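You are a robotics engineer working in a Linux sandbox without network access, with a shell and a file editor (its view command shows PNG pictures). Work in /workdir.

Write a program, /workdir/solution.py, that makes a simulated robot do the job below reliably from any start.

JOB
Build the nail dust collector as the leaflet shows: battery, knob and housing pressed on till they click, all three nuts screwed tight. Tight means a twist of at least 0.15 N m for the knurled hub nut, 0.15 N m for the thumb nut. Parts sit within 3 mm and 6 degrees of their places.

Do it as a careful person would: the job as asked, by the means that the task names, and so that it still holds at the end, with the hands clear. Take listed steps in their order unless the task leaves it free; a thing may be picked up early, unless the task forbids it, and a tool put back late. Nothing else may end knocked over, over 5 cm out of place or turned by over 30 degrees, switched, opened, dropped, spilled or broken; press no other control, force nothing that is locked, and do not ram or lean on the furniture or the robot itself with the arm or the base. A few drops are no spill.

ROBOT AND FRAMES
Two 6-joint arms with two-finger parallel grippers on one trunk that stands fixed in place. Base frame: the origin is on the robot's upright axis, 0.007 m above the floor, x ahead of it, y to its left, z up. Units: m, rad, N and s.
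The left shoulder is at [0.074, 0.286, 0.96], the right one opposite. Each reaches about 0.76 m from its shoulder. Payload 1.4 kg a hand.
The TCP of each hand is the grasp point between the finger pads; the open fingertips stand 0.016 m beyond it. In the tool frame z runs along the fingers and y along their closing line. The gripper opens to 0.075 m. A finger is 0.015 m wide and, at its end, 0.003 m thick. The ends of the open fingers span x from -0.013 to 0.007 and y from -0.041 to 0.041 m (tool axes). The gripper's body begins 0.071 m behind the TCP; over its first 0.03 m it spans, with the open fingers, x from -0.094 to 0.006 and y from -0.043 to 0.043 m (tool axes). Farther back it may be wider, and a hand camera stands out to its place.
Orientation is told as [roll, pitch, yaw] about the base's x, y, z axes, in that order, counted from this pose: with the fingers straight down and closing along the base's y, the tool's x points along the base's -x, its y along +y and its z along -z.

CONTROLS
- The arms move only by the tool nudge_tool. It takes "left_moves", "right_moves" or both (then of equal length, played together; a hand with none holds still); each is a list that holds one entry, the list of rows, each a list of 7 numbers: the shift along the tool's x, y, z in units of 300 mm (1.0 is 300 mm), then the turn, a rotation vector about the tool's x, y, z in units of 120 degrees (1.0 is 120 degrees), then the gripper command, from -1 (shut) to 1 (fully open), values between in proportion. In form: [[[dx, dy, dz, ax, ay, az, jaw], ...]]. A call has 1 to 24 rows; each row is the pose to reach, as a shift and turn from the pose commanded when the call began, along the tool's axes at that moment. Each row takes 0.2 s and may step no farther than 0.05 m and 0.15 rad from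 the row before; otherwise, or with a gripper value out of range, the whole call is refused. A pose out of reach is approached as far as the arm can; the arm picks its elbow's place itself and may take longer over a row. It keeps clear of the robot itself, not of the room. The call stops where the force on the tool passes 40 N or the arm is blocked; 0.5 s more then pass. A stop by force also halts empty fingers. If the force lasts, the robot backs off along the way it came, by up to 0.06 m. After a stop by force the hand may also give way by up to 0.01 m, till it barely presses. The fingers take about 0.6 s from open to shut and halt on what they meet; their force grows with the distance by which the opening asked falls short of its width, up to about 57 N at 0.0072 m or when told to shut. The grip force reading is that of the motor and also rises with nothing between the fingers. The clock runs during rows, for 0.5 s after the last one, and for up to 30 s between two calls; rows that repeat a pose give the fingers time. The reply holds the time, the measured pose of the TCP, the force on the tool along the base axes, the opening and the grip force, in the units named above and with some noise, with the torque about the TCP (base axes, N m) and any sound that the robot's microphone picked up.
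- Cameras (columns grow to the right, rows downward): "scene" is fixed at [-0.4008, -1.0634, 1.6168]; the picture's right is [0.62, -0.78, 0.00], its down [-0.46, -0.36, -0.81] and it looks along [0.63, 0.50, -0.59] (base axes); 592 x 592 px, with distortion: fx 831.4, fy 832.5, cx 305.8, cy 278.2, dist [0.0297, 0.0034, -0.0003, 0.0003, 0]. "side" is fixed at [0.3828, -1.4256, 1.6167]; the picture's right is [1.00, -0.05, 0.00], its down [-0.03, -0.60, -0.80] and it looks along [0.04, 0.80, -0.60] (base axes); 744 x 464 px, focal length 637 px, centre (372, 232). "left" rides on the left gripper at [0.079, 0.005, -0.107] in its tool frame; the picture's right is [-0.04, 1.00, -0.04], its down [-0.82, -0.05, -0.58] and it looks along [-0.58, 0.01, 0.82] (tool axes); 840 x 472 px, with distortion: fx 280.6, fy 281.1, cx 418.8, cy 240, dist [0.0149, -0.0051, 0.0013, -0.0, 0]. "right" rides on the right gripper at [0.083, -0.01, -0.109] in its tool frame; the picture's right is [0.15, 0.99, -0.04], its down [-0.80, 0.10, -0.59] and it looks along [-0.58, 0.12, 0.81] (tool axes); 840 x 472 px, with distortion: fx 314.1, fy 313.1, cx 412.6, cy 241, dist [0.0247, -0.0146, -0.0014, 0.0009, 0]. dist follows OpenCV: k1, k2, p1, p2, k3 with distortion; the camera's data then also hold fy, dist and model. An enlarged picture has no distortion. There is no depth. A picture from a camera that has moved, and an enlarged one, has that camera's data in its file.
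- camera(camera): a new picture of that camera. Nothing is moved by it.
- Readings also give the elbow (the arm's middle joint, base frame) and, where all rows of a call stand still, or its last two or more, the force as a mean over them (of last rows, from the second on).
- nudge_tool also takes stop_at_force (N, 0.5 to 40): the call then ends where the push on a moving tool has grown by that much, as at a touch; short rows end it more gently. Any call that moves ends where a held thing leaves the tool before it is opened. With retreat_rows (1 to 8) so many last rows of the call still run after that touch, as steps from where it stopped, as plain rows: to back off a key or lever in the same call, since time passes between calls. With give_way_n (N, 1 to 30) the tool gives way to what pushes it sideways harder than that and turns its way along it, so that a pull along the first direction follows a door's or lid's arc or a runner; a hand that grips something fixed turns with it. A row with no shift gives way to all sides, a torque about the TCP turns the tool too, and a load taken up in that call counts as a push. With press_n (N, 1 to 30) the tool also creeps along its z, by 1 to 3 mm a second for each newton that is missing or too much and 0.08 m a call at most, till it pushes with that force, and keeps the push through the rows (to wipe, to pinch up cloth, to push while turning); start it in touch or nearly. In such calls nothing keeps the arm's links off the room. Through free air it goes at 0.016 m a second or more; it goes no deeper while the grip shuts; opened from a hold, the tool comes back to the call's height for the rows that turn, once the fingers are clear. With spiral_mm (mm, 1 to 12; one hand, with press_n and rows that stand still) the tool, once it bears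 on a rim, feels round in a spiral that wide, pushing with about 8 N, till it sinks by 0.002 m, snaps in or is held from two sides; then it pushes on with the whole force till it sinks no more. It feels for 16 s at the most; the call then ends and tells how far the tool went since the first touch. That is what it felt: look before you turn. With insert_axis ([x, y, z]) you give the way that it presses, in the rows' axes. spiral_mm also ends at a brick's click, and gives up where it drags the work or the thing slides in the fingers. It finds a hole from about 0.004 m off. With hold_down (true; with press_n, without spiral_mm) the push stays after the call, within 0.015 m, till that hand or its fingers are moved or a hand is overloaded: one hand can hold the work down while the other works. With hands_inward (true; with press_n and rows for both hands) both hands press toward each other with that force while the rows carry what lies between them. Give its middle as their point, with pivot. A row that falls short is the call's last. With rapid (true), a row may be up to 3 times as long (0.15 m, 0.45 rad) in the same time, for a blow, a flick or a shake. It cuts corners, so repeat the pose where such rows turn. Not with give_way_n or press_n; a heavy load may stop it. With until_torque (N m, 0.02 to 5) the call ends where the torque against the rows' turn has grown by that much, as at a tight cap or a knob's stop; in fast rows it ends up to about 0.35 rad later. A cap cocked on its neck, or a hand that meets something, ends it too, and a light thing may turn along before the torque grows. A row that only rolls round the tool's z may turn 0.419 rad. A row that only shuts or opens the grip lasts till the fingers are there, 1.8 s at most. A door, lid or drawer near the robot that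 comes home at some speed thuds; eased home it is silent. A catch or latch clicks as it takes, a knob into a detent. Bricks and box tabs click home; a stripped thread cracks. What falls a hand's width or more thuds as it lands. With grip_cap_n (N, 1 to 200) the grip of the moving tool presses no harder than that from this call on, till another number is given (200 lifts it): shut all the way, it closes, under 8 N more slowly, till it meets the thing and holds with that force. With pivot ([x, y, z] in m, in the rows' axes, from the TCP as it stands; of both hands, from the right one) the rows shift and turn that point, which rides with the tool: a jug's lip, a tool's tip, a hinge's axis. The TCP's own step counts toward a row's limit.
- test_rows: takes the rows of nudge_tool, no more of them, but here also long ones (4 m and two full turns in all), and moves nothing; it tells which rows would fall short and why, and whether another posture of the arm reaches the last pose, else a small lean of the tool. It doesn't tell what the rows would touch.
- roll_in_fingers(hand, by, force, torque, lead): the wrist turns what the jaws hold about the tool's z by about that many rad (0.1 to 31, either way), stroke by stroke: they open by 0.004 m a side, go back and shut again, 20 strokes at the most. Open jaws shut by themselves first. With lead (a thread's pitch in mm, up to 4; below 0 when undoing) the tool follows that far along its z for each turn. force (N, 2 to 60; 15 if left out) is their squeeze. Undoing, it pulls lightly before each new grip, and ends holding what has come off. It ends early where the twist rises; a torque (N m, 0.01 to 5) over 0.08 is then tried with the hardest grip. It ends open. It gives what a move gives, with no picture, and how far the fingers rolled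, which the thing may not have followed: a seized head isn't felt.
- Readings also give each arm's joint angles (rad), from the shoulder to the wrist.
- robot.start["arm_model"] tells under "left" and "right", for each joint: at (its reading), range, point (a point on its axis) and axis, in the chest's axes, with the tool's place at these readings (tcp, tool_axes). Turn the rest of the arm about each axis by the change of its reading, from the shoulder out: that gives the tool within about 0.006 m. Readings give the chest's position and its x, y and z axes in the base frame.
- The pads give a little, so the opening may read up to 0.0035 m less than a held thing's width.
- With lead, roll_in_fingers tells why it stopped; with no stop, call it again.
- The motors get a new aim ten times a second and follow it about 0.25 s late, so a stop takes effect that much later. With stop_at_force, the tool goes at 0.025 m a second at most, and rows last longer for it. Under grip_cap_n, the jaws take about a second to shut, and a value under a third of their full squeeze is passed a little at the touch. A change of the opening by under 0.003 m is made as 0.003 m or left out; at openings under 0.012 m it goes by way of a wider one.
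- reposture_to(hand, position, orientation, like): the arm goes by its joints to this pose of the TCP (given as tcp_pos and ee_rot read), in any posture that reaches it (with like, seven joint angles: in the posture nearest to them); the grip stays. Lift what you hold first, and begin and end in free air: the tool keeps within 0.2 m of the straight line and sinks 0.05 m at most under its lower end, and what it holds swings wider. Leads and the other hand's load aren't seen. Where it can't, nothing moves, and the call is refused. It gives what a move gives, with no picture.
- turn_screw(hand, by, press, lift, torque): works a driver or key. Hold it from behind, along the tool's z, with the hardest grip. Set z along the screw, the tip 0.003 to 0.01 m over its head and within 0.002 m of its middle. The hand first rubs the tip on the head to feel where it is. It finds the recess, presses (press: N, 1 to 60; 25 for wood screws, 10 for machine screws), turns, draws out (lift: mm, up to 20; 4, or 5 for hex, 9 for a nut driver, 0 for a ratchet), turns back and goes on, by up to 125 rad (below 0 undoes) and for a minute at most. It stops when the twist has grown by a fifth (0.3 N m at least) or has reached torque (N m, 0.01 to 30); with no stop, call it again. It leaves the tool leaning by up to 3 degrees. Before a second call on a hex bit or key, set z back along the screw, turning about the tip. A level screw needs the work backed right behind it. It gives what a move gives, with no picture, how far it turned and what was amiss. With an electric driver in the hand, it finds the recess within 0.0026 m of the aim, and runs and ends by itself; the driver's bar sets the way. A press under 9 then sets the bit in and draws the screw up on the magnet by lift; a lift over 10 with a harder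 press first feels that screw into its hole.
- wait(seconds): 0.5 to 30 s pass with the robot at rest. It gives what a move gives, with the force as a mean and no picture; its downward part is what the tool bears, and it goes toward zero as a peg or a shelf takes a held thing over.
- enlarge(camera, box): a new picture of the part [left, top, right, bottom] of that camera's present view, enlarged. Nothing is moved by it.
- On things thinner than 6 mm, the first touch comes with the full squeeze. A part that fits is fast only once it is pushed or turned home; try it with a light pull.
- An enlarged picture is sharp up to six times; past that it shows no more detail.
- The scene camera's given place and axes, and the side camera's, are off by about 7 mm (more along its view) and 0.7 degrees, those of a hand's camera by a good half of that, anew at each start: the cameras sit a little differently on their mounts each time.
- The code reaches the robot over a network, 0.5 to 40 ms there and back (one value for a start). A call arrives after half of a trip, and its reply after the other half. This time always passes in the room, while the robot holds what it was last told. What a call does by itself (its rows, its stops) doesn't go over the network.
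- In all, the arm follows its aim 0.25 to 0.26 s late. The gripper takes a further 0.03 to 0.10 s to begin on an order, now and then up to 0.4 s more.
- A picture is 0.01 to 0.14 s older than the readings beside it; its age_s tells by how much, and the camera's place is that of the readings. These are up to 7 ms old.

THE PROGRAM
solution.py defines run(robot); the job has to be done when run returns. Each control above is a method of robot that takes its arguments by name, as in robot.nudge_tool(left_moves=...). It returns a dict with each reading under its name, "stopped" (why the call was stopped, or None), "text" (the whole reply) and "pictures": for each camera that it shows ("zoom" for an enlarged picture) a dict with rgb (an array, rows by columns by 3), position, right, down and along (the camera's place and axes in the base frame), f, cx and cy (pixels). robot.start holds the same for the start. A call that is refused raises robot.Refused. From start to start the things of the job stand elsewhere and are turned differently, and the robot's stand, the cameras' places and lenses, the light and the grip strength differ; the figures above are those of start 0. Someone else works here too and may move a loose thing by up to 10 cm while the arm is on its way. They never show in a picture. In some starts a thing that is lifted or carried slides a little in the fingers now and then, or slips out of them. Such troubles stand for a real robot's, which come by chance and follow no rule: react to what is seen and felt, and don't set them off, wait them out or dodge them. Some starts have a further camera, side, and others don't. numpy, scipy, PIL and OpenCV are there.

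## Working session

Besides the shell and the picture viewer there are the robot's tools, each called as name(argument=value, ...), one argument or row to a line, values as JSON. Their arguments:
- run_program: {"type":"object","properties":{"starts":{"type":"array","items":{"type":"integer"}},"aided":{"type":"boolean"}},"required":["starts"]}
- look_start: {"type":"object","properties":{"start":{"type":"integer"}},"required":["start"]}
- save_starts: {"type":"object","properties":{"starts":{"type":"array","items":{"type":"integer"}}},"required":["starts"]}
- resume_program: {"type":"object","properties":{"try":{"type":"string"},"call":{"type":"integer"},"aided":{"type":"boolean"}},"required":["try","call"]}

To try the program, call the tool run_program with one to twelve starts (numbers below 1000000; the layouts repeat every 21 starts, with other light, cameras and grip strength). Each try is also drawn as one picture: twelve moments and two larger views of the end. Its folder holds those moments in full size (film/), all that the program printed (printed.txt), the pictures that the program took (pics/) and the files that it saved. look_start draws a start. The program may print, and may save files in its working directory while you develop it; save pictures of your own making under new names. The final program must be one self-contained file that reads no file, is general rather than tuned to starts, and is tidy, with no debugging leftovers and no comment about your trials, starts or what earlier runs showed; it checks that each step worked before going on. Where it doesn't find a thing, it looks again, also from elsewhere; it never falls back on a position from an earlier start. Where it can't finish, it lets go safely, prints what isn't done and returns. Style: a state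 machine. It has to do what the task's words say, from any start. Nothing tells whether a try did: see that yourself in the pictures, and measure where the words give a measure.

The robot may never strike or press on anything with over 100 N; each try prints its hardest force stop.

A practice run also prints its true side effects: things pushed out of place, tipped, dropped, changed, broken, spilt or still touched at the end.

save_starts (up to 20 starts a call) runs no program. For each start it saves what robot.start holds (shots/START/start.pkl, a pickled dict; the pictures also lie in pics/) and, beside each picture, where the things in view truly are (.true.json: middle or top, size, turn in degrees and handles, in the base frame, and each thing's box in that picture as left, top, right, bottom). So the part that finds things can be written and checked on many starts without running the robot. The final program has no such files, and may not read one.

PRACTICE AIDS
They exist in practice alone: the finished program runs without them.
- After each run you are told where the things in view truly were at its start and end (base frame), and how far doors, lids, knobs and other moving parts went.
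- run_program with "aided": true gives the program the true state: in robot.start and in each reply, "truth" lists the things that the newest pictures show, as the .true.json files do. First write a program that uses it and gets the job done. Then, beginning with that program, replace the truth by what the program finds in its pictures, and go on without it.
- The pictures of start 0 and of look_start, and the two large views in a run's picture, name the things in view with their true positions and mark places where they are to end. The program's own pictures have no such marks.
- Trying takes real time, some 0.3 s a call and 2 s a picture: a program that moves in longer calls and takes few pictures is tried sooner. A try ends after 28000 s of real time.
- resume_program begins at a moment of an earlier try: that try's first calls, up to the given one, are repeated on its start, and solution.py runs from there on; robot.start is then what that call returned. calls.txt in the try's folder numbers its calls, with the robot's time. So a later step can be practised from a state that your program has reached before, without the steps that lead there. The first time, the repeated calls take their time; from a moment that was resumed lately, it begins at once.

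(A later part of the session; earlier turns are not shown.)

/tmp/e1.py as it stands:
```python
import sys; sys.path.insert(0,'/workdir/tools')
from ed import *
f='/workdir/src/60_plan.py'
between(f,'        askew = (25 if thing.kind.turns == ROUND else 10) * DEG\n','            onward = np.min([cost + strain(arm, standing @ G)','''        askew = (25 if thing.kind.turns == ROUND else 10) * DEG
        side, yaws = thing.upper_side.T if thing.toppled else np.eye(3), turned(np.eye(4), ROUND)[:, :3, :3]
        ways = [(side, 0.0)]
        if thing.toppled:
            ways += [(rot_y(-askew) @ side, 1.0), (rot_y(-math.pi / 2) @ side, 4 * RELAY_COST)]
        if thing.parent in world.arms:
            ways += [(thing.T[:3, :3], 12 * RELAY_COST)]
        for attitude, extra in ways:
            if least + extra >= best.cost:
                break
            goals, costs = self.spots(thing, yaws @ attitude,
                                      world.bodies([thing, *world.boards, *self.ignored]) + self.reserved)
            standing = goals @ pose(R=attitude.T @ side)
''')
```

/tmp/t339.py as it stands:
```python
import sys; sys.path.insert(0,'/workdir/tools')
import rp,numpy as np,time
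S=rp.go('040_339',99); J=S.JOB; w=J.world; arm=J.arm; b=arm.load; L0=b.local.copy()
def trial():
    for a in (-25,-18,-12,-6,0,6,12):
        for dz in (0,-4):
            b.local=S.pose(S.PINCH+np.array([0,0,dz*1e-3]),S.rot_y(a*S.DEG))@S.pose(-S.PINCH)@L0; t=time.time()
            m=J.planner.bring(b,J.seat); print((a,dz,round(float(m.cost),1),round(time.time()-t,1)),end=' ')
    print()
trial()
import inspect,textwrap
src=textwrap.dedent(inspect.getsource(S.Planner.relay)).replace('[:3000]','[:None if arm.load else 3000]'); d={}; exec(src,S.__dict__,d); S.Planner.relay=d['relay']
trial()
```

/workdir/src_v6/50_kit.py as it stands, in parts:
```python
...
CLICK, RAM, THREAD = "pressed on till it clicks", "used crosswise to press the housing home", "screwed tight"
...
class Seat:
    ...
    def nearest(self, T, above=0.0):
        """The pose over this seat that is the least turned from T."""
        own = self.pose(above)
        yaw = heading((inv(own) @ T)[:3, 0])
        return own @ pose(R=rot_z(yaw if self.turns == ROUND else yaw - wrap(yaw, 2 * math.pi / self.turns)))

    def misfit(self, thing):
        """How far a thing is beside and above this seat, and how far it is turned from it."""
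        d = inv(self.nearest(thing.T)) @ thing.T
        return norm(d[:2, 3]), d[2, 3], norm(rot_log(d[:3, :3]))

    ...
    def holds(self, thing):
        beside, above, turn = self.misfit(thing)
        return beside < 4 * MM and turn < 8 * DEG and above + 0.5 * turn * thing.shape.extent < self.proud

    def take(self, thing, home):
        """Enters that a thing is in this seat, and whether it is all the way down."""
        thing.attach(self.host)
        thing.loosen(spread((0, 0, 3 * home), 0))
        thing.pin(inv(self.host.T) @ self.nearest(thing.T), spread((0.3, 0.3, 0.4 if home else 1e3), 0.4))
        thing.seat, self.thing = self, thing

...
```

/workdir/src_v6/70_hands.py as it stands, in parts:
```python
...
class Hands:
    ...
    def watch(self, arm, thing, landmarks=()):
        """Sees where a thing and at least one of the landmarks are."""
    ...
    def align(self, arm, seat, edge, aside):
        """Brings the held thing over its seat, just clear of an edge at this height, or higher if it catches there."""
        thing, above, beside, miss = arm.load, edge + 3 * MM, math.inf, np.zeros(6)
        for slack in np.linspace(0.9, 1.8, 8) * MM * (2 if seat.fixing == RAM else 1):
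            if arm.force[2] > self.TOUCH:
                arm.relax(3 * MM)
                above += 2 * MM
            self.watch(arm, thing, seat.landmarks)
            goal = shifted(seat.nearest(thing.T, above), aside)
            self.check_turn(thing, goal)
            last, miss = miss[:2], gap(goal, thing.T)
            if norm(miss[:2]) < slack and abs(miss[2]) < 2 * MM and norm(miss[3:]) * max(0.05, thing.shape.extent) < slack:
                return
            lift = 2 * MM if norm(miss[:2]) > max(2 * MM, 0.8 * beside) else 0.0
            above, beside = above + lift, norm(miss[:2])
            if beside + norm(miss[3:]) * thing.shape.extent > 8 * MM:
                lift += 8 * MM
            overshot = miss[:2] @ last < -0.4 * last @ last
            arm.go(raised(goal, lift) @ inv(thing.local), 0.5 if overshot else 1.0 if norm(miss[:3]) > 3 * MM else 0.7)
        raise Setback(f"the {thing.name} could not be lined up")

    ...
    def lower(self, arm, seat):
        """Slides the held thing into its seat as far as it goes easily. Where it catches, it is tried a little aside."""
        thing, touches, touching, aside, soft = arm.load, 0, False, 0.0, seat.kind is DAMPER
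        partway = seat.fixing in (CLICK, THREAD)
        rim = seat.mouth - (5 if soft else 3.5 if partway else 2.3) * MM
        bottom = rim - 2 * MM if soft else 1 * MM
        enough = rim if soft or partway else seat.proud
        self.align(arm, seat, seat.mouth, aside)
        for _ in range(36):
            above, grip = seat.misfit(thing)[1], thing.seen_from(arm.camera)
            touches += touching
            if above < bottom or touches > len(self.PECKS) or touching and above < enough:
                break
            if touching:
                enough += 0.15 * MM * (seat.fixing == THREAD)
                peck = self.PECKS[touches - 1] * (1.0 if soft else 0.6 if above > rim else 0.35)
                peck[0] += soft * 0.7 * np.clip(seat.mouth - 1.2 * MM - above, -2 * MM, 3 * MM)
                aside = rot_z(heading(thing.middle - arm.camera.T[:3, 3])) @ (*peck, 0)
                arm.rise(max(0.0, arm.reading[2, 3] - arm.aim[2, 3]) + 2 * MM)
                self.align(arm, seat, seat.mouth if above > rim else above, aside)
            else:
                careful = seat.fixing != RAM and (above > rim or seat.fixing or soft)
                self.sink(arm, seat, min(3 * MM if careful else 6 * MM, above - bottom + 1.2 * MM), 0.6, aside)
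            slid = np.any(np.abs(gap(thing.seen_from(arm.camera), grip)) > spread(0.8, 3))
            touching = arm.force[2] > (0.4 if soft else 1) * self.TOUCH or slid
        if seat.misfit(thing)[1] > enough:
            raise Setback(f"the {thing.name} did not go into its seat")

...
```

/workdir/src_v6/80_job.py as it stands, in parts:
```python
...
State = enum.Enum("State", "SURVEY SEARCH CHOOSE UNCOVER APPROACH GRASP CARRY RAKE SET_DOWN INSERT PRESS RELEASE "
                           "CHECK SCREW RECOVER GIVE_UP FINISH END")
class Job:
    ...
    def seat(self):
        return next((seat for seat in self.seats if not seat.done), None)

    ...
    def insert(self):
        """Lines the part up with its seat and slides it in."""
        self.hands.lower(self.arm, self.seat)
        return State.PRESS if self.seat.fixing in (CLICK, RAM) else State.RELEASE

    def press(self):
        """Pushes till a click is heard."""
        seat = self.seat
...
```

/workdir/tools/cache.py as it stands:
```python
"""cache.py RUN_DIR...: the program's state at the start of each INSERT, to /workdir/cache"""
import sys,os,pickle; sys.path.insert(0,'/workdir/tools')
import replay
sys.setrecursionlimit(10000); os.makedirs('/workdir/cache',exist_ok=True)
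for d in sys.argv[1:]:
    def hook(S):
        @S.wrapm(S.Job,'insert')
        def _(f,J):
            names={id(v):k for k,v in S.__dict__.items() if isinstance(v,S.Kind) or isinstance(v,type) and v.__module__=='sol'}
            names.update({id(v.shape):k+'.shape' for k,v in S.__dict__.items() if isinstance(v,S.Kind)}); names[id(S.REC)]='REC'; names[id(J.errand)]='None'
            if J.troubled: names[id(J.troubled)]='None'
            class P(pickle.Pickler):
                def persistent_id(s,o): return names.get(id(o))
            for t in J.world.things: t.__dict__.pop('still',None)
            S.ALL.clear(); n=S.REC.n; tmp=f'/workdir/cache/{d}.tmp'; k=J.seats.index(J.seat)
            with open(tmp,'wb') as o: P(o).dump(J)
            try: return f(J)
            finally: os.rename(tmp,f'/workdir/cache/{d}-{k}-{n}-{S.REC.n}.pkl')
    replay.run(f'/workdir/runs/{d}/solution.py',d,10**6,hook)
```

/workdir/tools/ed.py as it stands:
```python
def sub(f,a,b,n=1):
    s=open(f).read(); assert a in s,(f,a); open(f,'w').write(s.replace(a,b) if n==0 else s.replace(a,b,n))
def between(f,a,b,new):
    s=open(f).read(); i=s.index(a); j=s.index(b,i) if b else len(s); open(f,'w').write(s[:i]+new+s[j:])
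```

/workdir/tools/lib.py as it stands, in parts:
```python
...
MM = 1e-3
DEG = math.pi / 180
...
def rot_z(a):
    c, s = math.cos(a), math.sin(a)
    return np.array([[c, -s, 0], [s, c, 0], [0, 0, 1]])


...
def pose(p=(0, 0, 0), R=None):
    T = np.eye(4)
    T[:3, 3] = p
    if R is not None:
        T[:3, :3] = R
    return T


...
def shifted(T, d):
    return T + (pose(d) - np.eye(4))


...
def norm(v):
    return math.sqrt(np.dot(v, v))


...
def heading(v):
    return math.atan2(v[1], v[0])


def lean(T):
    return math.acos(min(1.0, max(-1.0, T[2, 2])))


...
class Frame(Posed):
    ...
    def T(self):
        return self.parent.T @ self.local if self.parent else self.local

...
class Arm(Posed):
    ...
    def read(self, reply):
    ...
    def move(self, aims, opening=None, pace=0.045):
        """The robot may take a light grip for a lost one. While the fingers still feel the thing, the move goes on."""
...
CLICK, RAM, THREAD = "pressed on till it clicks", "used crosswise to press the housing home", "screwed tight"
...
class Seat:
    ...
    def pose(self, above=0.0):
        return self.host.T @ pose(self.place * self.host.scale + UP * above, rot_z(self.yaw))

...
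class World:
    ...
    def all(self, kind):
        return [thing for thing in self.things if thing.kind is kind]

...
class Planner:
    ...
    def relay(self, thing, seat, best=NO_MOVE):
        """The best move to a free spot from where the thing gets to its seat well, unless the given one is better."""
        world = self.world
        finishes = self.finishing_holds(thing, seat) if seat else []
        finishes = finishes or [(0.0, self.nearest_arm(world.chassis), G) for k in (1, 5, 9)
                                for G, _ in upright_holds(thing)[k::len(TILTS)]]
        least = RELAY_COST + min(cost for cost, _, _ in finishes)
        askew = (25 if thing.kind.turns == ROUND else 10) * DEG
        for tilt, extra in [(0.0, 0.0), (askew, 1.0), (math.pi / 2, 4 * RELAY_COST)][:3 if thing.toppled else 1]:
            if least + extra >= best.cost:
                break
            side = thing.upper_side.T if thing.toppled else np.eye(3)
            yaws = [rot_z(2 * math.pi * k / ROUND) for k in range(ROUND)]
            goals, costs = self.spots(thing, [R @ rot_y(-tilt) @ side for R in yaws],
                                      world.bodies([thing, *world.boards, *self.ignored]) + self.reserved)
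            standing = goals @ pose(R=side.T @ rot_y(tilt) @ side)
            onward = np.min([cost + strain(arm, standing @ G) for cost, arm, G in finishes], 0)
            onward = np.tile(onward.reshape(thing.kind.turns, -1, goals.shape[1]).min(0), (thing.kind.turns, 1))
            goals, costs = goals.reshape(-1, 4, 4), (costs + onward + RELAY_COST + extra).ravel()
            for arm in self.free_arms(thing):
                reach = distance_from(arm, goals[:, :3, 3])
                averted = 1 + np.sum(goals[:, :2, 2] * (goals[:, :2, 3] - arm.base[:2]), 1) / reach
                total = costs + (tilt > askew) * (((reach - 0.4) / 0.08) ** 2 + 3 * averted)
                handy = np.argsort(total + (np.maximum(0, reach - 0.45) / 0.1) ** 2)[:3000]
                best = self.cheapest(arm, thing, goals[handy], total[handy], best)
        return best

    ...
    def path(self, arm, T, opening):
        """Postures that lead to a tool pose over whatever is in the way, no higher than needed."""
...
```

```bash
cd /workdir && export OMP_NUM_THREADS=1 && cat >> /tmp/e1.py <<'E'
sub(f,'total = costs + (tilt > askew) * (','total = costs + (lean(attitude) > 45 * DEG) * (')
sub(f,'''        """The best move to a free spot from where the thing gets to its seat well, unless the given one is better."""
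''','''        """The best move to a free spot from where the thing gets to its seat well, unless the given one is better.

        It is stood up if that can be done, else laid down flat, and at the worst put down just as it is held."""
''')
f='/workdir/src/50_kit.py'
sub(f,'''    def take(self, thing, home):''','''    def has_caught(self, thing):
        """Whether a nut has taken its thread. Lifting it now would lift what it is screwed on."""
        return self.fixing == THREAD and self.holds(thing) and self.misfit(thing)[1] < self.mouth - 2.7 * MM

    def take(self, thing, home):''')
f='/workdir/src/70_hands.py'
sub(f,'''            self.watch(arm, thing, seat.landmarks)
            goal = shifted(seat.nearest(thing.T, above), aside)
''','''            self.watch(arm, thing, seat.landmarks)
            if seat.has_caught(thing):
                return
            goal = shifted(seat.nearest(thing.T, above), aside)
''')
sub(f,'''self.TOUCH or slid
''','''self.TOUCH or slid and seat.fixing != THREAD
''')
f='/workdir/src/80_job.py'
sub(f,'''                return State.PRESS
            if arm.grips and unfit:''','''                return State.PRESS
            if self.move.seat is self.seat and self.seat.has_caught(thing):
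                return State.RELEASE
            if arm.grips and unfit:''')
E
python /tmp/e1.py && ./b && sed -i 's/^import inspect.*//; s/^src=.*/rp.upgrade(S)/' /tmp/t339.py && python /tmp/t339.py 2>&1 | tail -3
```

```text
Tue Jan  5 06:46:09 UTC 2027
quit
(-25, 0, inf, 0.4) (-25, -4, inf, 0.5) (-18, 0, inf, 0.5) (-18, -4, inf, 0.5) (-12, 0, inf, 0.4) (-12, -4, inf, 0.5) (-6, 0, inf, 0.6) (-6, -4, inf, 0.5) (0, 0, 21.6, 1.0) (0, -4, 22.3, 1.1) (6, 0, 17.8, 0.5) (6, -4, 18.0, 0.6) (12, 0, 17.4, 0.5) (12, -4, 17.4, 0.5) 
(-25, 0, 40.7, 0.7) (-25, -4, 40.8, 0.7) (-18, 0, 40.7, 0.7) (-18, -4, 40.7, 0.9) (-12, 0, 40.7, 0.7) (-12, -4, 40.7, 0.8) (-6, 0, 40.7, 0.8) (-6, -4, 40.7, 0.6) (0, 0, 21.6, 1.0) (0, -4, 22.3, 1.1) (6, 0, 17.8, 0.6) (6, -4, 18.0, 0.5) (12, 0, 17.4, 0.7) (12, -4, 17.4, 0.5) 
```

```bash
cd /workdir && export OMP_NUM_THREADS=1 && cat > /tmp/e2.py <<'E'
import sys; sys.path.insert(0,'/workdir/tools')
from ed import *
f='/workdir/src/80_job.py'
between(f,'''            if arm.grips and arm.clicked and self.move.seat is self.seat:''','''            if arm.grips and unfit:''','''            if arm.grips and self.move.seat is self.seat and (arm.clicked or self.seat.has_caught(thing)):
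                return State.PRESS if self.seat.fixing == RAM else State.RELEASE
''')
E
python /tmp/e2.py; cat > tools/lm.py <<'E'
"""lm.py seatindex part/parts variant...: offline error of the held part against its seat for landmark variants"""
import sys,os,glob,pickle,importlib.util,cv2,numpy as np,io; sys.path.insert(0,'/workdir/tools'); import rlog
sys.setrecursionlimit(10000)
src=''.join(open(f).read() for f in sorted(glob.glob('/workdir/src/*.py')))
import types; S=types.ModuleType('sol'); sys.modules['sol']=S; exec(src,S.__dict__)
class Fake:
    def enlarge(s,**k): return s.reply
F=Fake()
class U(pickle.Unpickler):
    def persistent_load(s,n): return F if n=='REC' else eval(n,S.__dict__)
def load(f): return U(open(f,'rb')).load()
NAMES={'c':S.CHASSIS,'n':S.HUB_NUT,'i':S.IMPELLER,'k':S.KNOB,'b':S.BATTERY,'m':S.MOTOR,'h':S.HOUSING,'g':S.GRILLE}
def play(f,variant,verbose=False):
    d,k,a,b=os.path.basename(f)[:-4].split('-'); L=rlog.load(d); J=load(f); w=J.world; arm=J.arm; thing=arm.load; seat=J.seat
    marks=[w.all(NAMES[c])[0] for c in variant]; out=[]; T={}
    for n,kw,r in L[:int(a)+1]:
        for t in r.get('truth') or []: T[t['name']]=t
    log=[]
    def sight(self,camera,view,th,*a):
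        ok=S0(self,camera,view,th,*a); log.append('%s%s'%(th.name[0] if th.name!='hub nut' else 'n','%.2f'%th.score if ok else '-' if ok is None else 'X')); return ok
    S.World.sight=sight
    for n,kw,r in L[int(a)+1:int(b)+1]:
        for t in r.get('truth') or []: T[t['name']]=t
        if n=='enlarge':
            p=r['pictures']['zoom']; F.reply={'pictures':{'zoom':dict(p,rgb=cv2.imread(p['file'])[...,::-1])}}; log.clear()
            try: J.hands.watch(arm,thing,marks)
            except S.Setback as e: out.append(np.array([99,99,99])); break
            e=(thing.middle-seat.pose()[:3,3])-(np.array(T['fan housing']['centre'])-T['fan motor']['centre'])
            e[2]=(thing.middle-w.all(S.MOTOR)[0].middle)[2]-(T['fan housing']['centre'][2]-T['fan motor']['centre'][2])
            e=S.rot_z(-S.heading(thing.middle-arm.camera.T[:3,3]))@e*1e3
            out.append(e)
            if verbose: print('   ',np.round(e,1),'above %.1f'%(seat.misfit(thing)[1]*1e3),*log)
        else: arm.read(r)
    return np.array(out)
S0=S.World.sight
if __name__=='__main__':
    files=sorted(glob.glob(f'/workdir/cache/{sys.argv[1]}-9-*.pkl')); i,n=map(int,sys.argv[2].split('/'))
    for f in files[i::n]:
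        row=[]
        for v in sys.argv[3:]:
            E=play(f,v,len(files)<3); m=np.linalg.norm(E[1:5,:2],axis=1); row.append('%s %4.1f (%4.1f %4.1f %4.1f)'%(v,m.max(),*E[1:5].mean(0)))
        print(os.path.basename(f)[:12],' | '.join(row),flush=True)
E
time python tools/lm.py '040_start335' 0/1 c nikbc; ls cache | grep -e '-9-' | wc -l
```

```text
    [-0.7 -0.   0.7] above 29.2 c0.55
    [-1.4  1.   1.1] above 11.6 c0.51
    [-1.8  1.5  0.6] above 12.1 c0.47
    [-2.1  1.2  1.5] above 13.0 c0.49
    [-2.2  1.2  1.6] above 14.1 c0.49
    [-2.2  1.3  0.6] above 17.1 c0.48
    [-1.8  1.2  1. ] above 16.5 c0.49
    [-1.9  1.1  1.2] above 13.6 c0.47
    [-1.5  1.1  0.9] above 10.3 c0.52
    [-1.9  1.   0.4] above 7.8 c0.48
    [-2.   1.6  1.2] above 3.7 c0.50
    [-2.   1.6  0.8] above 1.3 c0.47
    [-1.9  1.8  0.8] above 1.3 c0.49
    [-2.   1.7  1. ] above 1.4 c0.49
    [-2.2  1.7  1.1] above 1.6 c0.51 h0.79
    [-0.3 -0.   0.8] above 29.2 n0.82 i0.65 k0.78 b0.86 c0.59
    [-1.  -0.2  1. ] above 11.5 n0.87 i0.79 k0.82 b0.90 c0.52
    [-1.2  0.6  0.6] above 12.1 n0.81 i0.81 k0.81 b0.91 c0.47
    [-1.5  0.4  1.4] above 12.8 n0.82 i0.80 k0.82 b0.93 c0.50
    [-1.7  0.2  1.4] above 13.8 n0.83 i0.79 k0.80 b0.91 c0.48
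    [-1.6  0.5  0.5] above 16.9 n0.84 i0.79 k0.81 b0.89 c0.49
    [-1.4  0.4  1.2] above 16.5 n0.84 i0.79 k0.78 b0.88 c0.50
    [-1.5  0.5  1.2] above 13.6 n0.83 i0.78 k0.81 b0.92 c0.48
    [-1.3  0.   0.8] above 10.1 n0.88 i0.78 k0.81 b0.90 c0.52
    [-1.4  0.2  0.3] above 7.7 n0.87 i0.82 k0.78 b0.92 c0.50
    [-1.6  0.4  1. ] above 3.4 n0.88 i0.76 k0.82 b0.96 c0.50
    [-1.6  0.4  0.8] above 1.1 n0.87 i0.77 k0.79 b0.95 c0.48
    [-1.6  0.4  0.8] above 1.1 n0.87 i0.79 k0.78 b0.95 c0.49
    [-1.6  0.4  0.8] above 1.1 n0.87 i0.77 k0.79 b0.95 c0.49
    [-1.7  0.3  0.9] above 1.3 n0.87 i0.76 k0.81 b0.96 c0.50 h0.79
040_start335 c  2.6 (-1.9  1.2  1.2) | nikbc  1.7 (-1.3  0.2  1.1)
13
real	0m13.072s
user	0m8.376s
sys	0m0.350s
```

```bash
cd /workdir && ls -d runs/034_* runs/035_* runs/038_* runs/040_* | wc -l; sleep 560; ls cache | grep -e '-9-' | wc -l
```

```text
33
22
```

```bash
cd /workdir && cat src/25_parts.py src/30_vision.py
```

```text
# ---------------------------------------------------------------- the kit, in mm at its nominal size

FAN_X, POST, PLATE_TOP, POD_TOP, BAY_FLOOR, STUD_Y = -28, 40, 12, 32.9, 19, 71
BAY, KNOB_SHAFT = (68, 26), (68.2, -36)


def span(half, middle=0.0):
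    return middle - half, middle + half


def quarter_turns(x=0.0, first=0.0):
    return [pose((x, 0, 0), rot_z(first + k * math.pi / 2)) for k in range(4)]


def chassis_shape():
    s = Shape(2.5)
    s.box(span(94), span(64), (0, 2), SLATE, edges="")
    s.box(span(100), span(70), (1, PLATE_TOP - 0.1), SLATE, 3.4)
    s.box((41, 95.3), span(58.9), (PLATE_TOP - 0.5, POD_TOP), GREY, 0.4, edges="y")
    s.box((46.15, 90.15), span(64.05), (PLATE_TOP - 0.5, POD_TOP), GREY, 0.4, edges="x")
    for x, y in itertools.product((46.15, 90.15), span(58.9)):
        s.cylinder(x, y, (PLATE_TOP, POD_TOP), 5.15, GREY, edges="z")
    s.patch((49.8, 85.4), (2.4, 48.4), POD_TOP, HOLE)
    s.pin(*KNOB_SHAFT, (POD_TOP, 43.7))
    for place in quarter_turns(FAN_X):
        s.pin(*apply(place, (POST, POST, 0))[:2], (PLATE_TOP, 33.75))
        foot, shoulder, ridge = (apply(place, rectangle(span(x, 55.55), span(y), z))
                                 for x, y, z in ((2.12, 19.85, PLATE_TOP), (2.12, 19.85, 17.5), (0.97, 19.1, 20.75)))
        s.prism(foot, shoulder, WHITE, edges="bz")
        s.prism(shoulder, ridge, WHITE, edges="tz")
    return s.done()


def housing_shape():
    s = Shape(3)
    for k, place in enumerate(quarter_turns()):
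        s.box((58, 62), span(62), (0, 72), GREY, 0.5, "yz" if k % 2 else "y", place)
        s.box((54, 58), span(40), (59, 62), GREY, 0.0, "", place)
        for i in range(-4, 5):
            s.patch((-28.4, -6.7), span(2.4, 11.05 * i), 62, BLACK, place @ pose(R=rot_y(math.pi / 2)))
    for k in (-1, 1):
        s.box(span(12), (k * 61, k * 80), (62, 72), GREY, 1.0)
        s.pin(0, k * STUD_Y, (72, 88.7))
    return s.done()


def filter_shape():
    s = Shape(2.5)
    for place in quarter_turns():
        s.box((53.3, 57.3), span(57.3), (0, 10), BLACK, 0.6, "y", place)
    s.box(span(53.3), span(53.3), (0, 8), WHITE, edges="")
    for k in (-1, 1):
        s.box(span(1.4, k * 35), span(16), (0, 26), BLACK, 0.6)
    return s.done()


def grille_shape():
    s = Shape(2.5)
    for k in (-1, 1):
        s.box(span(62), (k * 56, k * 62), (0, 4), PINK, 0.6, "x")
        s.box((k * 53.2, k * 62), span(57), (0, 4), PINK, 0.6, "y")
        s.box(span(12), (k * 59, k * 80), (0, 4), PINK, 1.2)
        s.hole(0, k * STUD_Y, 4, 3.6)
    for i in range(-3, 4):
        s.box(span(3, 14 * i), span(57), (0, 4), PINK, 0.6, "y")
    s.box(span(6), span(30), (4, 18), PINK, 3)
    return s.done()


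def motor_shape():
    s = Shape(1.5)
    for place in quarter_turns(first=math.pi / 4):
        x, y, _ = apply(place, (POST * math.sqrt(2), 0, 0))
        s.box((16, 50.5), span(5), (0, 3.65), BLACK, 0.6, "x", place)
        s.cylinder(x, y, (0, 3.6), 8, BLACK, bevel=0.5)
        s.hole(x, y, 3.6, 3.5, material=CREASE)
    s.cylinder(0, 0, (0, 18.2), 17.3, STEEL, edges="tz", bevel=0.6)
    s.pin(0, 0, (18.2, 46.8))
    return s.done()


def impeller_shape():
    s = Shape(1.5)
    s.cylinder(0, 0, (0, 18), 16, GREEN, bevel=0.5)
    s.hole(0, 0, 18, 3.35)
    s.hole(0, 0, 0, 3.35, -1)
    for k in range(6):
        s.box((14, 46.8), span(9.8), (0.3, 1), GREEN, 0.3, place=pose((0, 0, 5.5), rot_z(k * math.pi / 3) @ rot_x(24 * DEG)))
    return s.done()


def battery_shape():
    s = Shape(1.5)
    s.box(span(16.9), span(22.85), (0, 30.8), BLACK, 1.5, "bz")
    s.box(span(16.9), span(22.85), (27.3, 43.3), GREEN, 3.5, "tz")
    for place, (x, y) in zip(quarter_turns(), [(16.9, 21), (22.85, 15)] * 2):
        s.border(*apply(place, [(x, -y, 30.8), (x, y, 30.8)]), place[:3, 0], -UP, GREEN)
    return s.done()


def knob_shape():
    s = Shape(0.7)
    s.cylinder(0, 0, (0, 14.2), 11.1, PINK, edges="bz", bevel=1.0)
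    s.cylinder(0, 0, (13, 14.2), 11.1, PINK, edges="t")
    s.cylinder(0, 0, (14.2, 16.4), 11.1, PINK, 9.1, edges="t")
    s.hole(0, 0, 0, 3.35, -1)
    return s.done()


def ring_shape(radius, height, material):
    s = Shape(0.6)
    s.cylinder(0, 0, (0, height), radius, material, bevel=radius / 20)
    s.hole(0, 0, height, 3.35)
    s.hole(0, 0, 0, 3.35, -1)
    return s.done()


def leaflet_shape():
    s = Shape(6, creases=False)
    s.box(span(210), (0, 297), (-2, 0), PAPER, place=pose((0, -70, 2), rot_x(62 * DEG)))
    return s.done()


# ---------------------------------------------------------------- pictures and edge fitting

def ramp(x, low, high):
    return np.clip((x - low) / (high - low), 0, 1)


def likeness(rgb, material):
    """How well colours suit a material (0 to 1), and a value that falls where the material ends."""
    r, g, b = np.moveaxis(np.log(rgb + 12), -1, 0)
    light = (r + g + b) / 3
    tint = np.maximum(np.abs(r - g), np.abs(b - g) * 0.8)
    if material == BLUE:
        value = b - (r + g) / 2
        return ramp(value, 0.3, 0.55) * ramp(b - g, 0.15, 0.3), value
    if material == PINK:
        return ramp(r - g, 0.1, 0.22) * ramp(b - g + 0.25 * (r - g), -0.05, 0.05), r - g + 0.5 * (b - g)
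    if material == GREEN:
        return ramp(g - r, 0.14, 0.3) * ramp(g - b, -0.14, -0.03), g - r + 0.3 * (g - b)
    if material == BRASS:
        return ramp(r - b, 0.3, 0.6), r - b
    if material == BLACK:
        return ramp(-light, -4.75, -4.25) * ramp(-tint, -0.4, -0.25), -light
    if material == SLATE:
        return ramp(-tint, -0.35, -0.2) * ramp(b - r, -0.35, -0.15), b - r - light
    if material == GREY:
        return ramp(-tint, -0.3, -0.17) * ramp(light, 3.9, 4.4) * ramp(b - r, -0.35, -0.2), None
    if material == WHITE:
        return ramp(-tint, -0.3, -0.17) * ramp(light, 4.0, 4.6), light
    if material == PAPER:
        return ramp(-tint, -0.22, -0.12) * ramp(light, 4.5, 4.9), None
    return np.ones_like(light), (-light if material == HOLE else None)


def contrast(inside, outside):
    step = inside - outside
    grey = step.mean(-1, keepdims=True)
    return np.sqrt(grey[..., 0] ** 2 + np.sum((step - grey) ** 2, -1))


def edge_response(inside, outside, material, step):
    """How much two colours look like the inside and the outside of an edge of that material (0 to 1)."""
    strength = (step / (3.0 + 0.02 * (inside + outside).mean(-1))) ** 2
    suits, value = likeness(inside, material)
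    response = strength / (strength + 2) * (0.25 + 0.75 * suits)
    if value is not None:
        response *= 0.15 + 0.85 * ramp(value - likeness(outside, material)[1], -0.02, 0.04)
    return response


class View:
    """An undistorted picture."""

    def __init__(self, picture):
        self.rgb = picture["rgb"].astype(np.float32)
        self.f = picture["f"]
        self.centre = np.array([picture["cx"], picture["cy"]]) - 0.5
        self.size = np.array(self.rgb.shape[1::-1])
        self.blurred = {}

    def project(self, points):
        return points[..., :2] / np.maximum(points[..., 2:], 1e-3) * self.f + self.centre

    def ray(self, uv):
        return np.append((np.asarray(uv) - self.centre) / self.f, 1.0)

    def contains(self, uv, border=3):
        return np.all((uv > border) & (uv < self.size - 1 - border), -1)

    def colours(self, uv, blur):
        blur = round(blur, 1)
        if blur not in self.blurred:
            self.blurred[blur] = cv2.GaussianBlur(self.rgb, (0, 0), blur)
        return cv2.remap(self.blurred[blur], uv.astype(np.float32), None, cv2.INTER_LINEAR,
                         borderMode=cv2.BORDER_REPLICATE)


class Outline:
    """The edge points of a shape that a view shows. T and the others' poses are in the camera's frame."""

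    def __init__(self, view, shape, scale, T, others=(), most=400, clip=True):
        eye = inv(T)[:3, 3] / scale
        points, across, material, shown = shape.outline(eye)
        self.share = 1 / max(shown.sum(), 1)
        seen = apply(T, points * scale)
        shown &= seen[:, 2] > 0.03
        if clip:
            shown &= view.contains(view.project(seen))
        index = np.flatnonzero(shown)[:3 * most]
        self.share *= shown.sum() / max(len(index), 1)
        points, across, material = points[index], across[index], material[index]
        reach = np.linalg.norm(points - eye, axis=1)
        hidden, behind = np.zeros(len(index), bool), None
        for side in (-0.3 * MM, 0.5 * MM):
            probe = points + across * side
            hits, materials = [shape.hits(eye, probe)], [shape.materials]
            solid = np.flatnonzero(shape.owner[index] >= 0)
            hits[0][shape.owner[index][solid], solid] = np.inf
            probe = apply(T, probe * scale)
            for other, other_scale, other_T in others:
                middle = apply(other_T, other.middle * other_scale)
                if len(index) and np.linalg.norm(np.cross(unit(probe), middle), axis=1).min() < other.extent * other_scale:
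                    back = inv(other_T)
                    hits.append(other.hits(back[:3, 3] / other_scale, apply(back, probe) / other_scale))
                    materials.append(other.materials)
            hits = np.vstack(hits)
            nearest = (hits.min(0) - 1) * reach
            hidden |= nearest < np.where(shape.owner[index] < 0, -3 * MM, -1.2 * MM)
            behind = np.where(np.isfinite(nearest), np.concatenate(materials)[hits.argmin(0)], -1)
        material = np.where(behind == material, CREASE, material)
        self.share *= np.sum(~hidden)
        keep = np.flatnonzero(~hidden & (shape.creases | (material != CREASE)))[:most]
        self.index, self.points, self.material = index[keep], points[keep] * scale, material[keep]
        self.weight = np.where(self.material == CREASE, 0.4, np.where(self.material == STEEL, 0.6, 1.0))
        self.uv = view.project(apply(T, self.points))
        along = view.project(apply(T, self.points + shape.tangent[self.index] * 1e-4)) - self.uv
        out = view.project(apply(T, self.points + across[keep] * 1e-4)) - self.uv
        normal = unit(along[:, ::-1] * (1, -1))
        self.normal = normal * np.sign(np.sum(normal * out, 1) + 1e-12)[:, None]


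def edge_candidates(view, outline, step, count, depth):
    """Along each point's normal, the four best edges: their distances in pixels and their responses."""
    n = outline.normal
    uv = outline.uv[:, None] + n[:, None] * (np.arange(-count - depth, count + depth + 1) * step)[None, :, None]
    sideways = (n[:, ::-1] * (1, -1))[:, None] * step * 1.7
    colours = sum(view.colours(uv + sideways * k, 0.8 * step) for k in (-1, 0, 1)) / 3
    slope = contrast(colours[:, :-2], colours[:, 2:])[:, depth - 2:depth + 2 * count + 1]
    before, here, after = slope[:, :-2], slope[:, 1:-1], slope[:, 2:]
    response = np.zeros_like(here)
    for material in np.unique(outline.material):
        rows = outline.material == material
        response[rows] = edge_response(colours[rows, :-2 * depth], colours[rows, 2 * depth:], material, 1.5 * here[rows])
    response *= (here >= before) & (here > after)
    place = np.arange(-count, count + 1) + np.clip((after - before) / (4 * here - 2 * (before + after) + 1e-6), -1, 1)
    best = np.argsort(-response, 1)[:, :4]
    return np.take_along_axis(place, best, 1) * step, np.take_along_axis(response, best, 1)


def edge_jacobian(view, outline, T):
    """How the points move along their normals as T is nudged."""
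    arm = outline.points @ T[:3, :3].T
    p = arm + T[:3, 3]
    n = outline.normal
    g = np.column_stack([n, -np.sum(n * p[:, :2], 1) / p[:, 2]]) * (view.f / p[:, 2:])
    return np.hstack([g, np.cross(arm, g)]), np.sum((view.project(p) - outline.uv) * n, 1)


class Fit:
    """A shape's pose in the camera's frame, drawn to the picture's edges from a start within reach pixels."""

    def __init__(self, view, shape, scale, start, expected, covariance, others=(), reach=12.0):
        self.T, self.score, self.share, self.count = start, 0.0, 0.0, 0
        firmness = np.linalg.inv(covariance)
        reaches = [reach / 2.5 ** k for k in range(4) if reach / 2.5 ** k > 5.5] + [5.0, 4.0]
        for reach in reaches:
            outline = Outline(view, shape, scale, self.T, others, 500 if reach < 4.5 else 250)
            if len(outline.uv) < 20:
                return
            step = max(1.0, round(reach / 10))
            depth = min(4, max(2, round(1.2 * MM * view.f / norm(self.T[:3, 3]) / step)))
            places, responses = edge_candidates(view, outline, step, int(reach / step) + 1, depth)
            for sigma in np.geomspace(reach / 2.5, reach / 5, 5):
                J, moved = edge_jacobian(view, outline, self.T)
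                misses = places - moved[:, None]
                odds = responses ** 2 * np.exp(-0.5 * (misses / sigma) ** 2)
                total = odds.sum(1)
                miss = np.sum(odds * misses, 1) / (total + 1e-9)
                weight = outline.weight * total / (total + 0.1) / sigma ** 2 * min(1.0, 80 / len(miss))
                self.information, pull = J.T @ (J * weight[:, None]), J.T @ (weight * miss)
                change = np.linalg.solve(self.information + firmness, pull + firmness @ gap(expected, self.T))
                self.T, self.pull = nudged(self.T, change), pull - self.information @ change
        slack = max(1.2, 0.25 * MM * view.f / norm(self.T[:3, 3]))
        self.matched = np.max(responses * np.exp(-0.5 * (misses / slack) ** 2), 1)
        self.score = float(np.average(self.matched, weights=outline.weight))
        self.outline, self.share, self.count = outline, outline.share, len(miss)


def search(view, shape, scale, poses, radius, others=(), best=3, cells=70):
    """Slides the outline of each pose over the picture by up to radius (m). Gives the best (score, pose, reach)."""
    outlines = [(T, Outline(view, shape, scale, T, others, 110, clip=False)) for T in poses]
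    outlines = [(T, o) for T, o in outlines if len(o.uv) > 15]
    if not outlines:
        return []
    middle = apply(poses[0], shape.middle * scale)
    per_metre = view.f / max(middle[2], 0.05)
    step = max(1.0, min(2 * shape.extent / 24, max(2 * shape.extent / cells, 0.8 * MM)) * per_metre)
    span = int(radius * per_metre / step) + 1
    every = np.vstack([o.uv for _, o in outlines]).clip(-0.5 * view.size, 1.5 * view.size)
    origin = every.min(0) - (span + 1) * step
    width, height = ((every.max(0) - origin) / step).astype(int) + span + 3
    grid = origin + np.stack(np.meshgrid(np.arange(width), np.arange(height)), -1) * step
    inside = view.contains(grid, 0)
    maps = {}

    def response_map(material, direction):
        if (material, direction) not in maps:
            n = rot_z(direction * math.pi / 8)[:2, 0] * step
            t = n[::-1] * (1, -1)
            a, b, c, d = (view.colours(grid + k, 0.6 * step) for k in (-1.2 * n, 1.2 * n, t, -t))
            across, along = contrast(a, b), contrast(c, d)
            response = edge_response(a, b, material, across) * across ** 2 / (across ** 2 + 5 * along ** 2 + 20)
            maps[material, direction] = np.where(inside, response, np.float32(0.2))
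        return maps[material, direction]

    found = []
    for T, outline in outlines:
        cell = np.rint((outline.uv.clip(-0.5 * view.size, 1.5 * view.size) - origin) / step).astype(int) - span
        directions = np.rint(np.arctan2(outline.normal[:, 1], outline.normal[:, 0]) * 8 / math.pi).astype(int) % 16
        total = np.zeros((2 * span + 1, 2 * span + 1), np.float32)
        for (u, v), direction, material, weight in zip(cell.tolist(), directions.tolist(), outline.material.tolist(),
                                                       (outline.weight / outline.weight.sum()).tolist()):
            total += weight * response_map(material, direction)[v:v + 2 * span + 1, u:u + 2 * span + 1]
        peaks = np.argwhere(total == cv2.dilate(total, np.ones((5, 5), np.uint8)))
        centre = apply(T, shape.middle * scale)
        for v, u in peaks[np.argsort(-total[peaks[:, 0], peaks[:, 1]])[:best]]:
            to = view.ray(view.project(centre) + (np.array([u, v]) - span) * step) * centre[2]
            found.append((float(total[v, u]), shifted(T, to - centre), 3.0 * step + 3))
    distinct = []
    for item in sorted(found, key=lambda item: -item[0]):
        gaps = (gap(item[1], other[1]) for other in distinct)
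        if len(distinct) < best and all(norm(d[:3]) * per_metre > 3 * step or norm(d[3:]) > 15 * DEG for d in gaps):
            distinct.append(item)
    return distinct
```

```bash
cd /workdir && export OMP_NUM_THREADS=1; for i in $(seq 57); do pgrep -f tools/cache.py >/dev/null || break; sleep 10; done; ls cache | grep -e '-9-' | wc -l; pgrep -f tools/cache.py
```

```text
32
18101
18653
18670
```

```bash
cd /workdir && export OMP_NUM_THREADS=1; for i in $(seq 12); do pgrep -f tools/cache.py >/dev/null || break; sleep 10; done; (python tools/lm.py '*' 0/2 c nc nkbc nikbc > /tmp/a0 2>&1 & python tools/lm.py '*' 1/2 c nc nkbc nikbc > /tmp/a1 2>&1; wait); sort /tmp/a0 /tmp/a1
```

```text
034_start253 c  1.8 (-0.8  0.8  0.4) | nc  1.3 (-0.6  0.3  0.6) | nkbc  1.2 (-0.6  0.4  0.6) | nikbc  1.3 (-0.8  0.3  1.0)
034_start256 c  1.1 (-0.7 -0.6  0.5) | nc  1.2 (-0.6 -0.8  0.2) | nkbc  1.2 (-0.6 -0.8  0.3) | nikbc  1.3 (-0.8 -0.7  0.1)
034_start260 c  1.6 (-1.1 -0.0  1.4) | nc  1.5 (-1.0 -0.3  1.3) | nkbc  1.4 (-1.0 -0.3  1.4) | nikbc  1.5 (-1.0 -0.4  1.4)
034_start261 c  1.0 (-0.3  0.5  1.3) | nc  1.2 (-0.4  0.7  1.5) | nkbc  1.2 (-0.4  0.7  1.5) | nikbc  1.6 (-0.6  0.8  1.4)
034_start263 c  1.2 (-0.7 -0.6  0.6) | nc  1.1 (-0.7 -0.5  0.7) | nkbc  1.1 (-0.7 -0.5  0.7) | nikbc  1.3 (-0.9 -0.4  0.8)
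034_start265 c  1.7 (-1.0  0.7  0.6) | nc  1.3 (-0.8  0.1  0.8) | nkbc  1.1 (-0.6  0.1  0.6) | nikbc  1.1 (-0.6  0.0  0.9)
034_start266 c  1.2 (-0.0 -0.8  2.1) | nc  1.1 ( 0.0 -0.7  0.9) | nkbc  1.1 (-0.1 -0.7  1.0) | nikbc  0.8 (-0.2 -0.6  0.8)
034_start266 c  2.1 ( 0.6 -1.6  1.5) | nc  1.2 (-0.1 -0.9  1.1) | nkbc  1.3 (-0.0 -0.9  1.1) | nikbc  1.0 (-0.4 -0.6  0.9)
034_start267 c  1.5 (-0.8 -0.1  1.0) | nc  1.7 (-1.1  0.3  1.6) | nkbc  1.7 (-1.1  0.3  1.6) | nikbc  2.0 (-1.4  0.4  2.1)
034_start269 c  1.7 (-0.3  0.4  0.9) | nc  0.7 (-0.2 -0.3  1.0) | nkbc  0.5 (-0.0 -0.2  0.9) | nikbc  0.5 (-0.0 -0.3  1.1)
034_start270 c  1.1 (-0.4 -0.7  1.4) | nc  1.2 (-0.6 -0.4  1.6) | nkbc  1.4 (-0.8 -0.4  1.7) | nikbc  1.7 (-1.2 -0.3  2.2)
034_start271 c  1.2 (-0.1 -0.7  0.4) | nc  1.3 ( 0.0 -0.7  0.7) | nkbc  1.3 (-0.1 -0.7  0.8) | nikbc  1.2 (-0.1 -0.6  1.3)
034_start272 c  2.2 (-1.1  1.0 -0.2) | nc  1.6 (-0.9  0.4 -0.2) | nkbc  1.5 (-0.7  0.4 -0.2) | nikbc  1.3 (-0.6  0.1 -0.0)
035_start272 c  2.1 (-1.5  0.9  0.6) | nc  1.7 (-1.4  0.2  0.7) | nkbc  1.6 (-1.2  0.3  0.6) | nikbc  1.6 (-1.2  0.1  1.0)
035_start282 c  1.0 (-0.4  0.5  1.8) | nc  1.0 (-0.4  0.5  1.9) | nkbc  1.0 (-0.4  0.5  1.9) | nikbc  1.3 (-0.5  0.5  1.9)
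035_start287 c  2.0 (-0.9 -0.2  1.6) | nc  1.4 (-0.9 -0.5  1.3) | nkbc  1.2 (-0.6 -0.7  1.2) | nikbc  1.5 (-0.9 -0.5  1.1)
035_start288 c  1.3 ( 0.6  0.7  1.3) | nc  1.0 ( 0.7  0.3  0.5) | nkbc  2.5 (-2.3 -0.2  2.0) | nikbc  3.1 (-2.8 -0.2  2.8)
035_start291 c  1.7 ( 0.9  0.7  1.6) | nc  2.0 ( 1.4  0.4  0.7) | nkbc  1.6 ( 1.0  0.4  1.2) | nikbc  1.3 ( 0.6  0.5  0.9)
035_start293 c  1.3 (-0.7 -0.3  1.0) | nc  1.2 (-0.8 -0.2  1.0) | nkbc  1.0 (-0.6 -0.2  0.9) | nikbc  1.3 (-0.9 -0.0  0.8)
038_start315 c  2.0 (-1.2  1.1  1.2) | nc  1.2 (-0.7 -0.0  0.7) | nkbc  1.0 (-0.5  0.0  0.6) | nikbc  0.8 (-0.3 -0.3  0.7)
038_start324 c  1.3 ( 0.8  0.1  2.4) | nc  1.7 (-0.8  0.7  2.3) | nkbc  1.7 (-0.8  0.7  2.3) | nikbc  1.7 (-0.8  0.7  2.3)
038_start325 c  1.5 (-1.2  0.0  1.2) | nc  1.6 (-1.3 -0.0  1.4) | nkbc  1.4 (-1.3 -0.0  1.5) | nikbc  2.5 (-2.3  0.2  1.5)
038_start326 c  0.6 ( 0.2  0.2  0.5) | nc  0.6 ( 0.3  0.2  0.5) | nkbc  0.6 ( 0.3  0.2  0.5) | nikbc  0.8 ( 0.2  0.4  0.6)
038_start327 c  2.0 ( 0.6 -1.4  1.7) | nc  0.7 (-0.4 -0.1  1.3) | nkbc  0.7 (-0.5 -0.2  1.3) | nikbc  0.8 (-0.6 -0.1  1.4)
038_start328 c  1.9 (-1.2  1.0  1.1) | nc  1.5 (-1.1 -0.1  0.9) | nkbc  1.2 (-0.9  0.0  0.8) | nikbc  1.1 (-0.8 -0.2  0.9)
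038_start329 c  1.6 (-0.8 -0.9  1.4) | nc  1.6 (-0.9 -0.8  1.3) | nkbc  1.5 (-0.9 -0.8  1.3) | nikbc  1.5 (-1.1 -0.8  1.2)
038_start330 c  1.5 (-1.1 -0.5  0.8) | nc  1.8 (-1.5  0.1  1.8) | nkbc  1.8 (-1.5  0.1  1.9) | nikbc  1.7 (-1.4  0.4  2.4)
038_start331 c  1.1 (-0.4  0.5  0.8) | nc  1.1 (-0.7  0.5  1.0) | nkbc  1.1 (-0.7  0.5  1.1) | nikbc  1.0 (-0.7  0.5  1.5)
038_start332 c  1.1 (-0.4  0.4  1.2) | nc  1.1 (-0.5  0.4  1.3) | nkbc  1.1 (-0.4  0.4  1.3) | nikbc  1.2 (-0.5  0.5  1.0)
038_start336 c  2.9 (-2.1  0.5  1.2) | nc  2.4 (-1.8 -0.3  0.8) | nkbc  1.8 (-1.3 -0.4  0.7) | nikbc  2.0 (-1.4 -0.3  0.3)
038_start342 c  1.7 (-0.7  0.0  1.6) | nc  1.0 (-0.6 -0.1  1.4) | nkbc  1.3 (-0.8 -0.1  1.6) | nikbc  1.5 (-1.1  0.2  1.3)
040_start335 c  2.6 (-1.9  1.2  1.2) | nc  2.0 (-1.5  0.3  1.1) | nkbc  1.7 (-1.3  0.3  1.1) | nikbc  1.7 (-1.3  0.2  1.1)
040_start339 c  0.8 (-0.5 -0.0  1.6) | nc  0.8 (-0.5  0.0  1.3) | nkbc  0.7 (-0.4  0.1  1.2) | nikbc  0.8 (-0.6  0.1  0.9)
040_start357 c  2.6 ( 1.6 -1.4  0.8) | nc  1.9 ( 1.4 -0.8  0.8) | nkbc  1.5 ( 1.2 -0.6  0.5) | nikbc  1.5 ( 1.2 -0.6  0.5)
```

```bash
cd /workdir && export OMP_NUM_THREADS=1; python tools/lm.py 035_start288 0/1 nc nkbc; python tools/lm.py 038_start324 0/1 nkbc;  python tools/lm.py 034_start267 0/1 nkbc
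```

```text
    [-1.3  0.   1.7] above 29.7 n0.66 c0.42
    [ 0.6 -0.   0.2] above 11.2 n0.68 c0.49
    [0.8 0.5 0.6] above 9.6 n0.68 c0.47
    [0.9 0.3 0.5] above 8.5 n0.68 c0.48
    [0.6 0.4 0.8] above 10.8 n0.70 c0.40
    [0.5 0.2 0.1] above 9.1 n0.71 c0.50
    [0.8 0.2 0.5] above 6.6 n0.73 c0.53
    [ 0.7  0.3 -0.1] above 3.9 n0.73 c0.55
    [ 1.1  0.6 -0.1] above 0.9 n0.70 c0.59
    [ 1.4  0.7 -0.1] above 0.9 n0.69 c0.58 h0.82
    [ 0.7  0.4 -0.1] above 1.0 n0.72 c0.54 h0.82
    [-1.4  0.   1.8] above 29.8 n0.66 k0.87 bX c0.44
    [-1.9 -0.5  1.5] above 12.5 n0.68 k0.80 bX c0.44
    [-2.3  0.   2.2] above 11.2 n0.73 k0.80 bX c0.43
    [-2.5 -0.1  1.9] above 9.9 n0.77 k0.82 bX c0.49
    [-2.4 -0.1  2.2] above 12.2 n0.75 k0.80 bX c0.42
    [-2.7 -0.4  1.5] above 10.5 n0.77 k0.80 bX c0.47
    [-2.4 -0.4  1.7] above 7.7 n0.77 k0.80 b0.88 c0.49
    [-2.5 -0.3  0.9] above 4.9 n0.75 k0.81 b0.85 c0.48
    [-1.9 -0.1  0.9] above 1.8 n0.72 k0.81 b0.88 c0.50
    [-1.6 -0.   0.9] above 1.8 n0.73 k0.81 b0.86 c0.49 h0.82
    [-2.3 -0.3  0.4] above 1.4 n0.74 k0.80 b0.87 c0.47 hX
035_start288 nc  1.0 ( 0.7  0.3  0.5) | nkbc  2.5 (-2.3 -0.2  2.0)
    [-0.9  0.6  2.3] above 26.7 nX kX bX c0.67
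    [-0.4  0.7  2. ] above 12.4 n0.75 kX bX c0.66
    [-1.3  1.   2.2] above 8.7 n0.81 kX bX c0.62
    [-1.3  1.1  2.8] above 10.2 n0.84 kX bX c0.62
    [-0.1 -0.   2.1] above 10.5 n0.77 kX bX c0.73
    [-1.   1.1  2.3] above 6.8 n0.79 kX bX c0.73
    [-0.4  0.7  2.5] above 3.9 n0.84 kX bX c0.74
    [-0.4  0.6  1.9] above 2.3 n0.84 kX bX c0.74
    [-0.9  0.5  1.3] above 1.7 n0.81 kX bX c0.74
    [-0.8  0.5  1.1] above 1.6 n0.82 kX bX c0.75
038_start324 nkbc  1.7 (-0.8  0.7  2.3)
    [-0.5  0.9  0.7] above 30.1 n0.76 kX bX c0.62
    [-0.8  0.6  1.6] above 11.1 n0.76 k- bX c0.71
    [-1.   0.4  2.1] above 11.6 n0.79 kX bX c0.72
    [-1.7 -0.1  1.8] above 8.2 n0.80 kX b0.89 c0.71
    [-1.   0.5  0.8] above 7.2 n0.79 kX b0.54 c0.72
    [-1.3  0.3  1.2] above 4.6 n0.80 kX b0.90 c0.69
    [-1.2  0.1  1.4] above 1.9 n0.81 kX b0.88 c0.72
    [-1.3  0.3  1.8] above 2.2 n0.82 kX b0.87 c0.70 h0.82
    [-1.4  0.3  2. ] above 2.4 n0.81 kX b0.94 c0.72
    [-0.9  0.1  1.5] above 1.9 n0.80 kX b0.91 c0.72
034_start267 nkbc  1.7 (-1.1  0.3  1.6)
```

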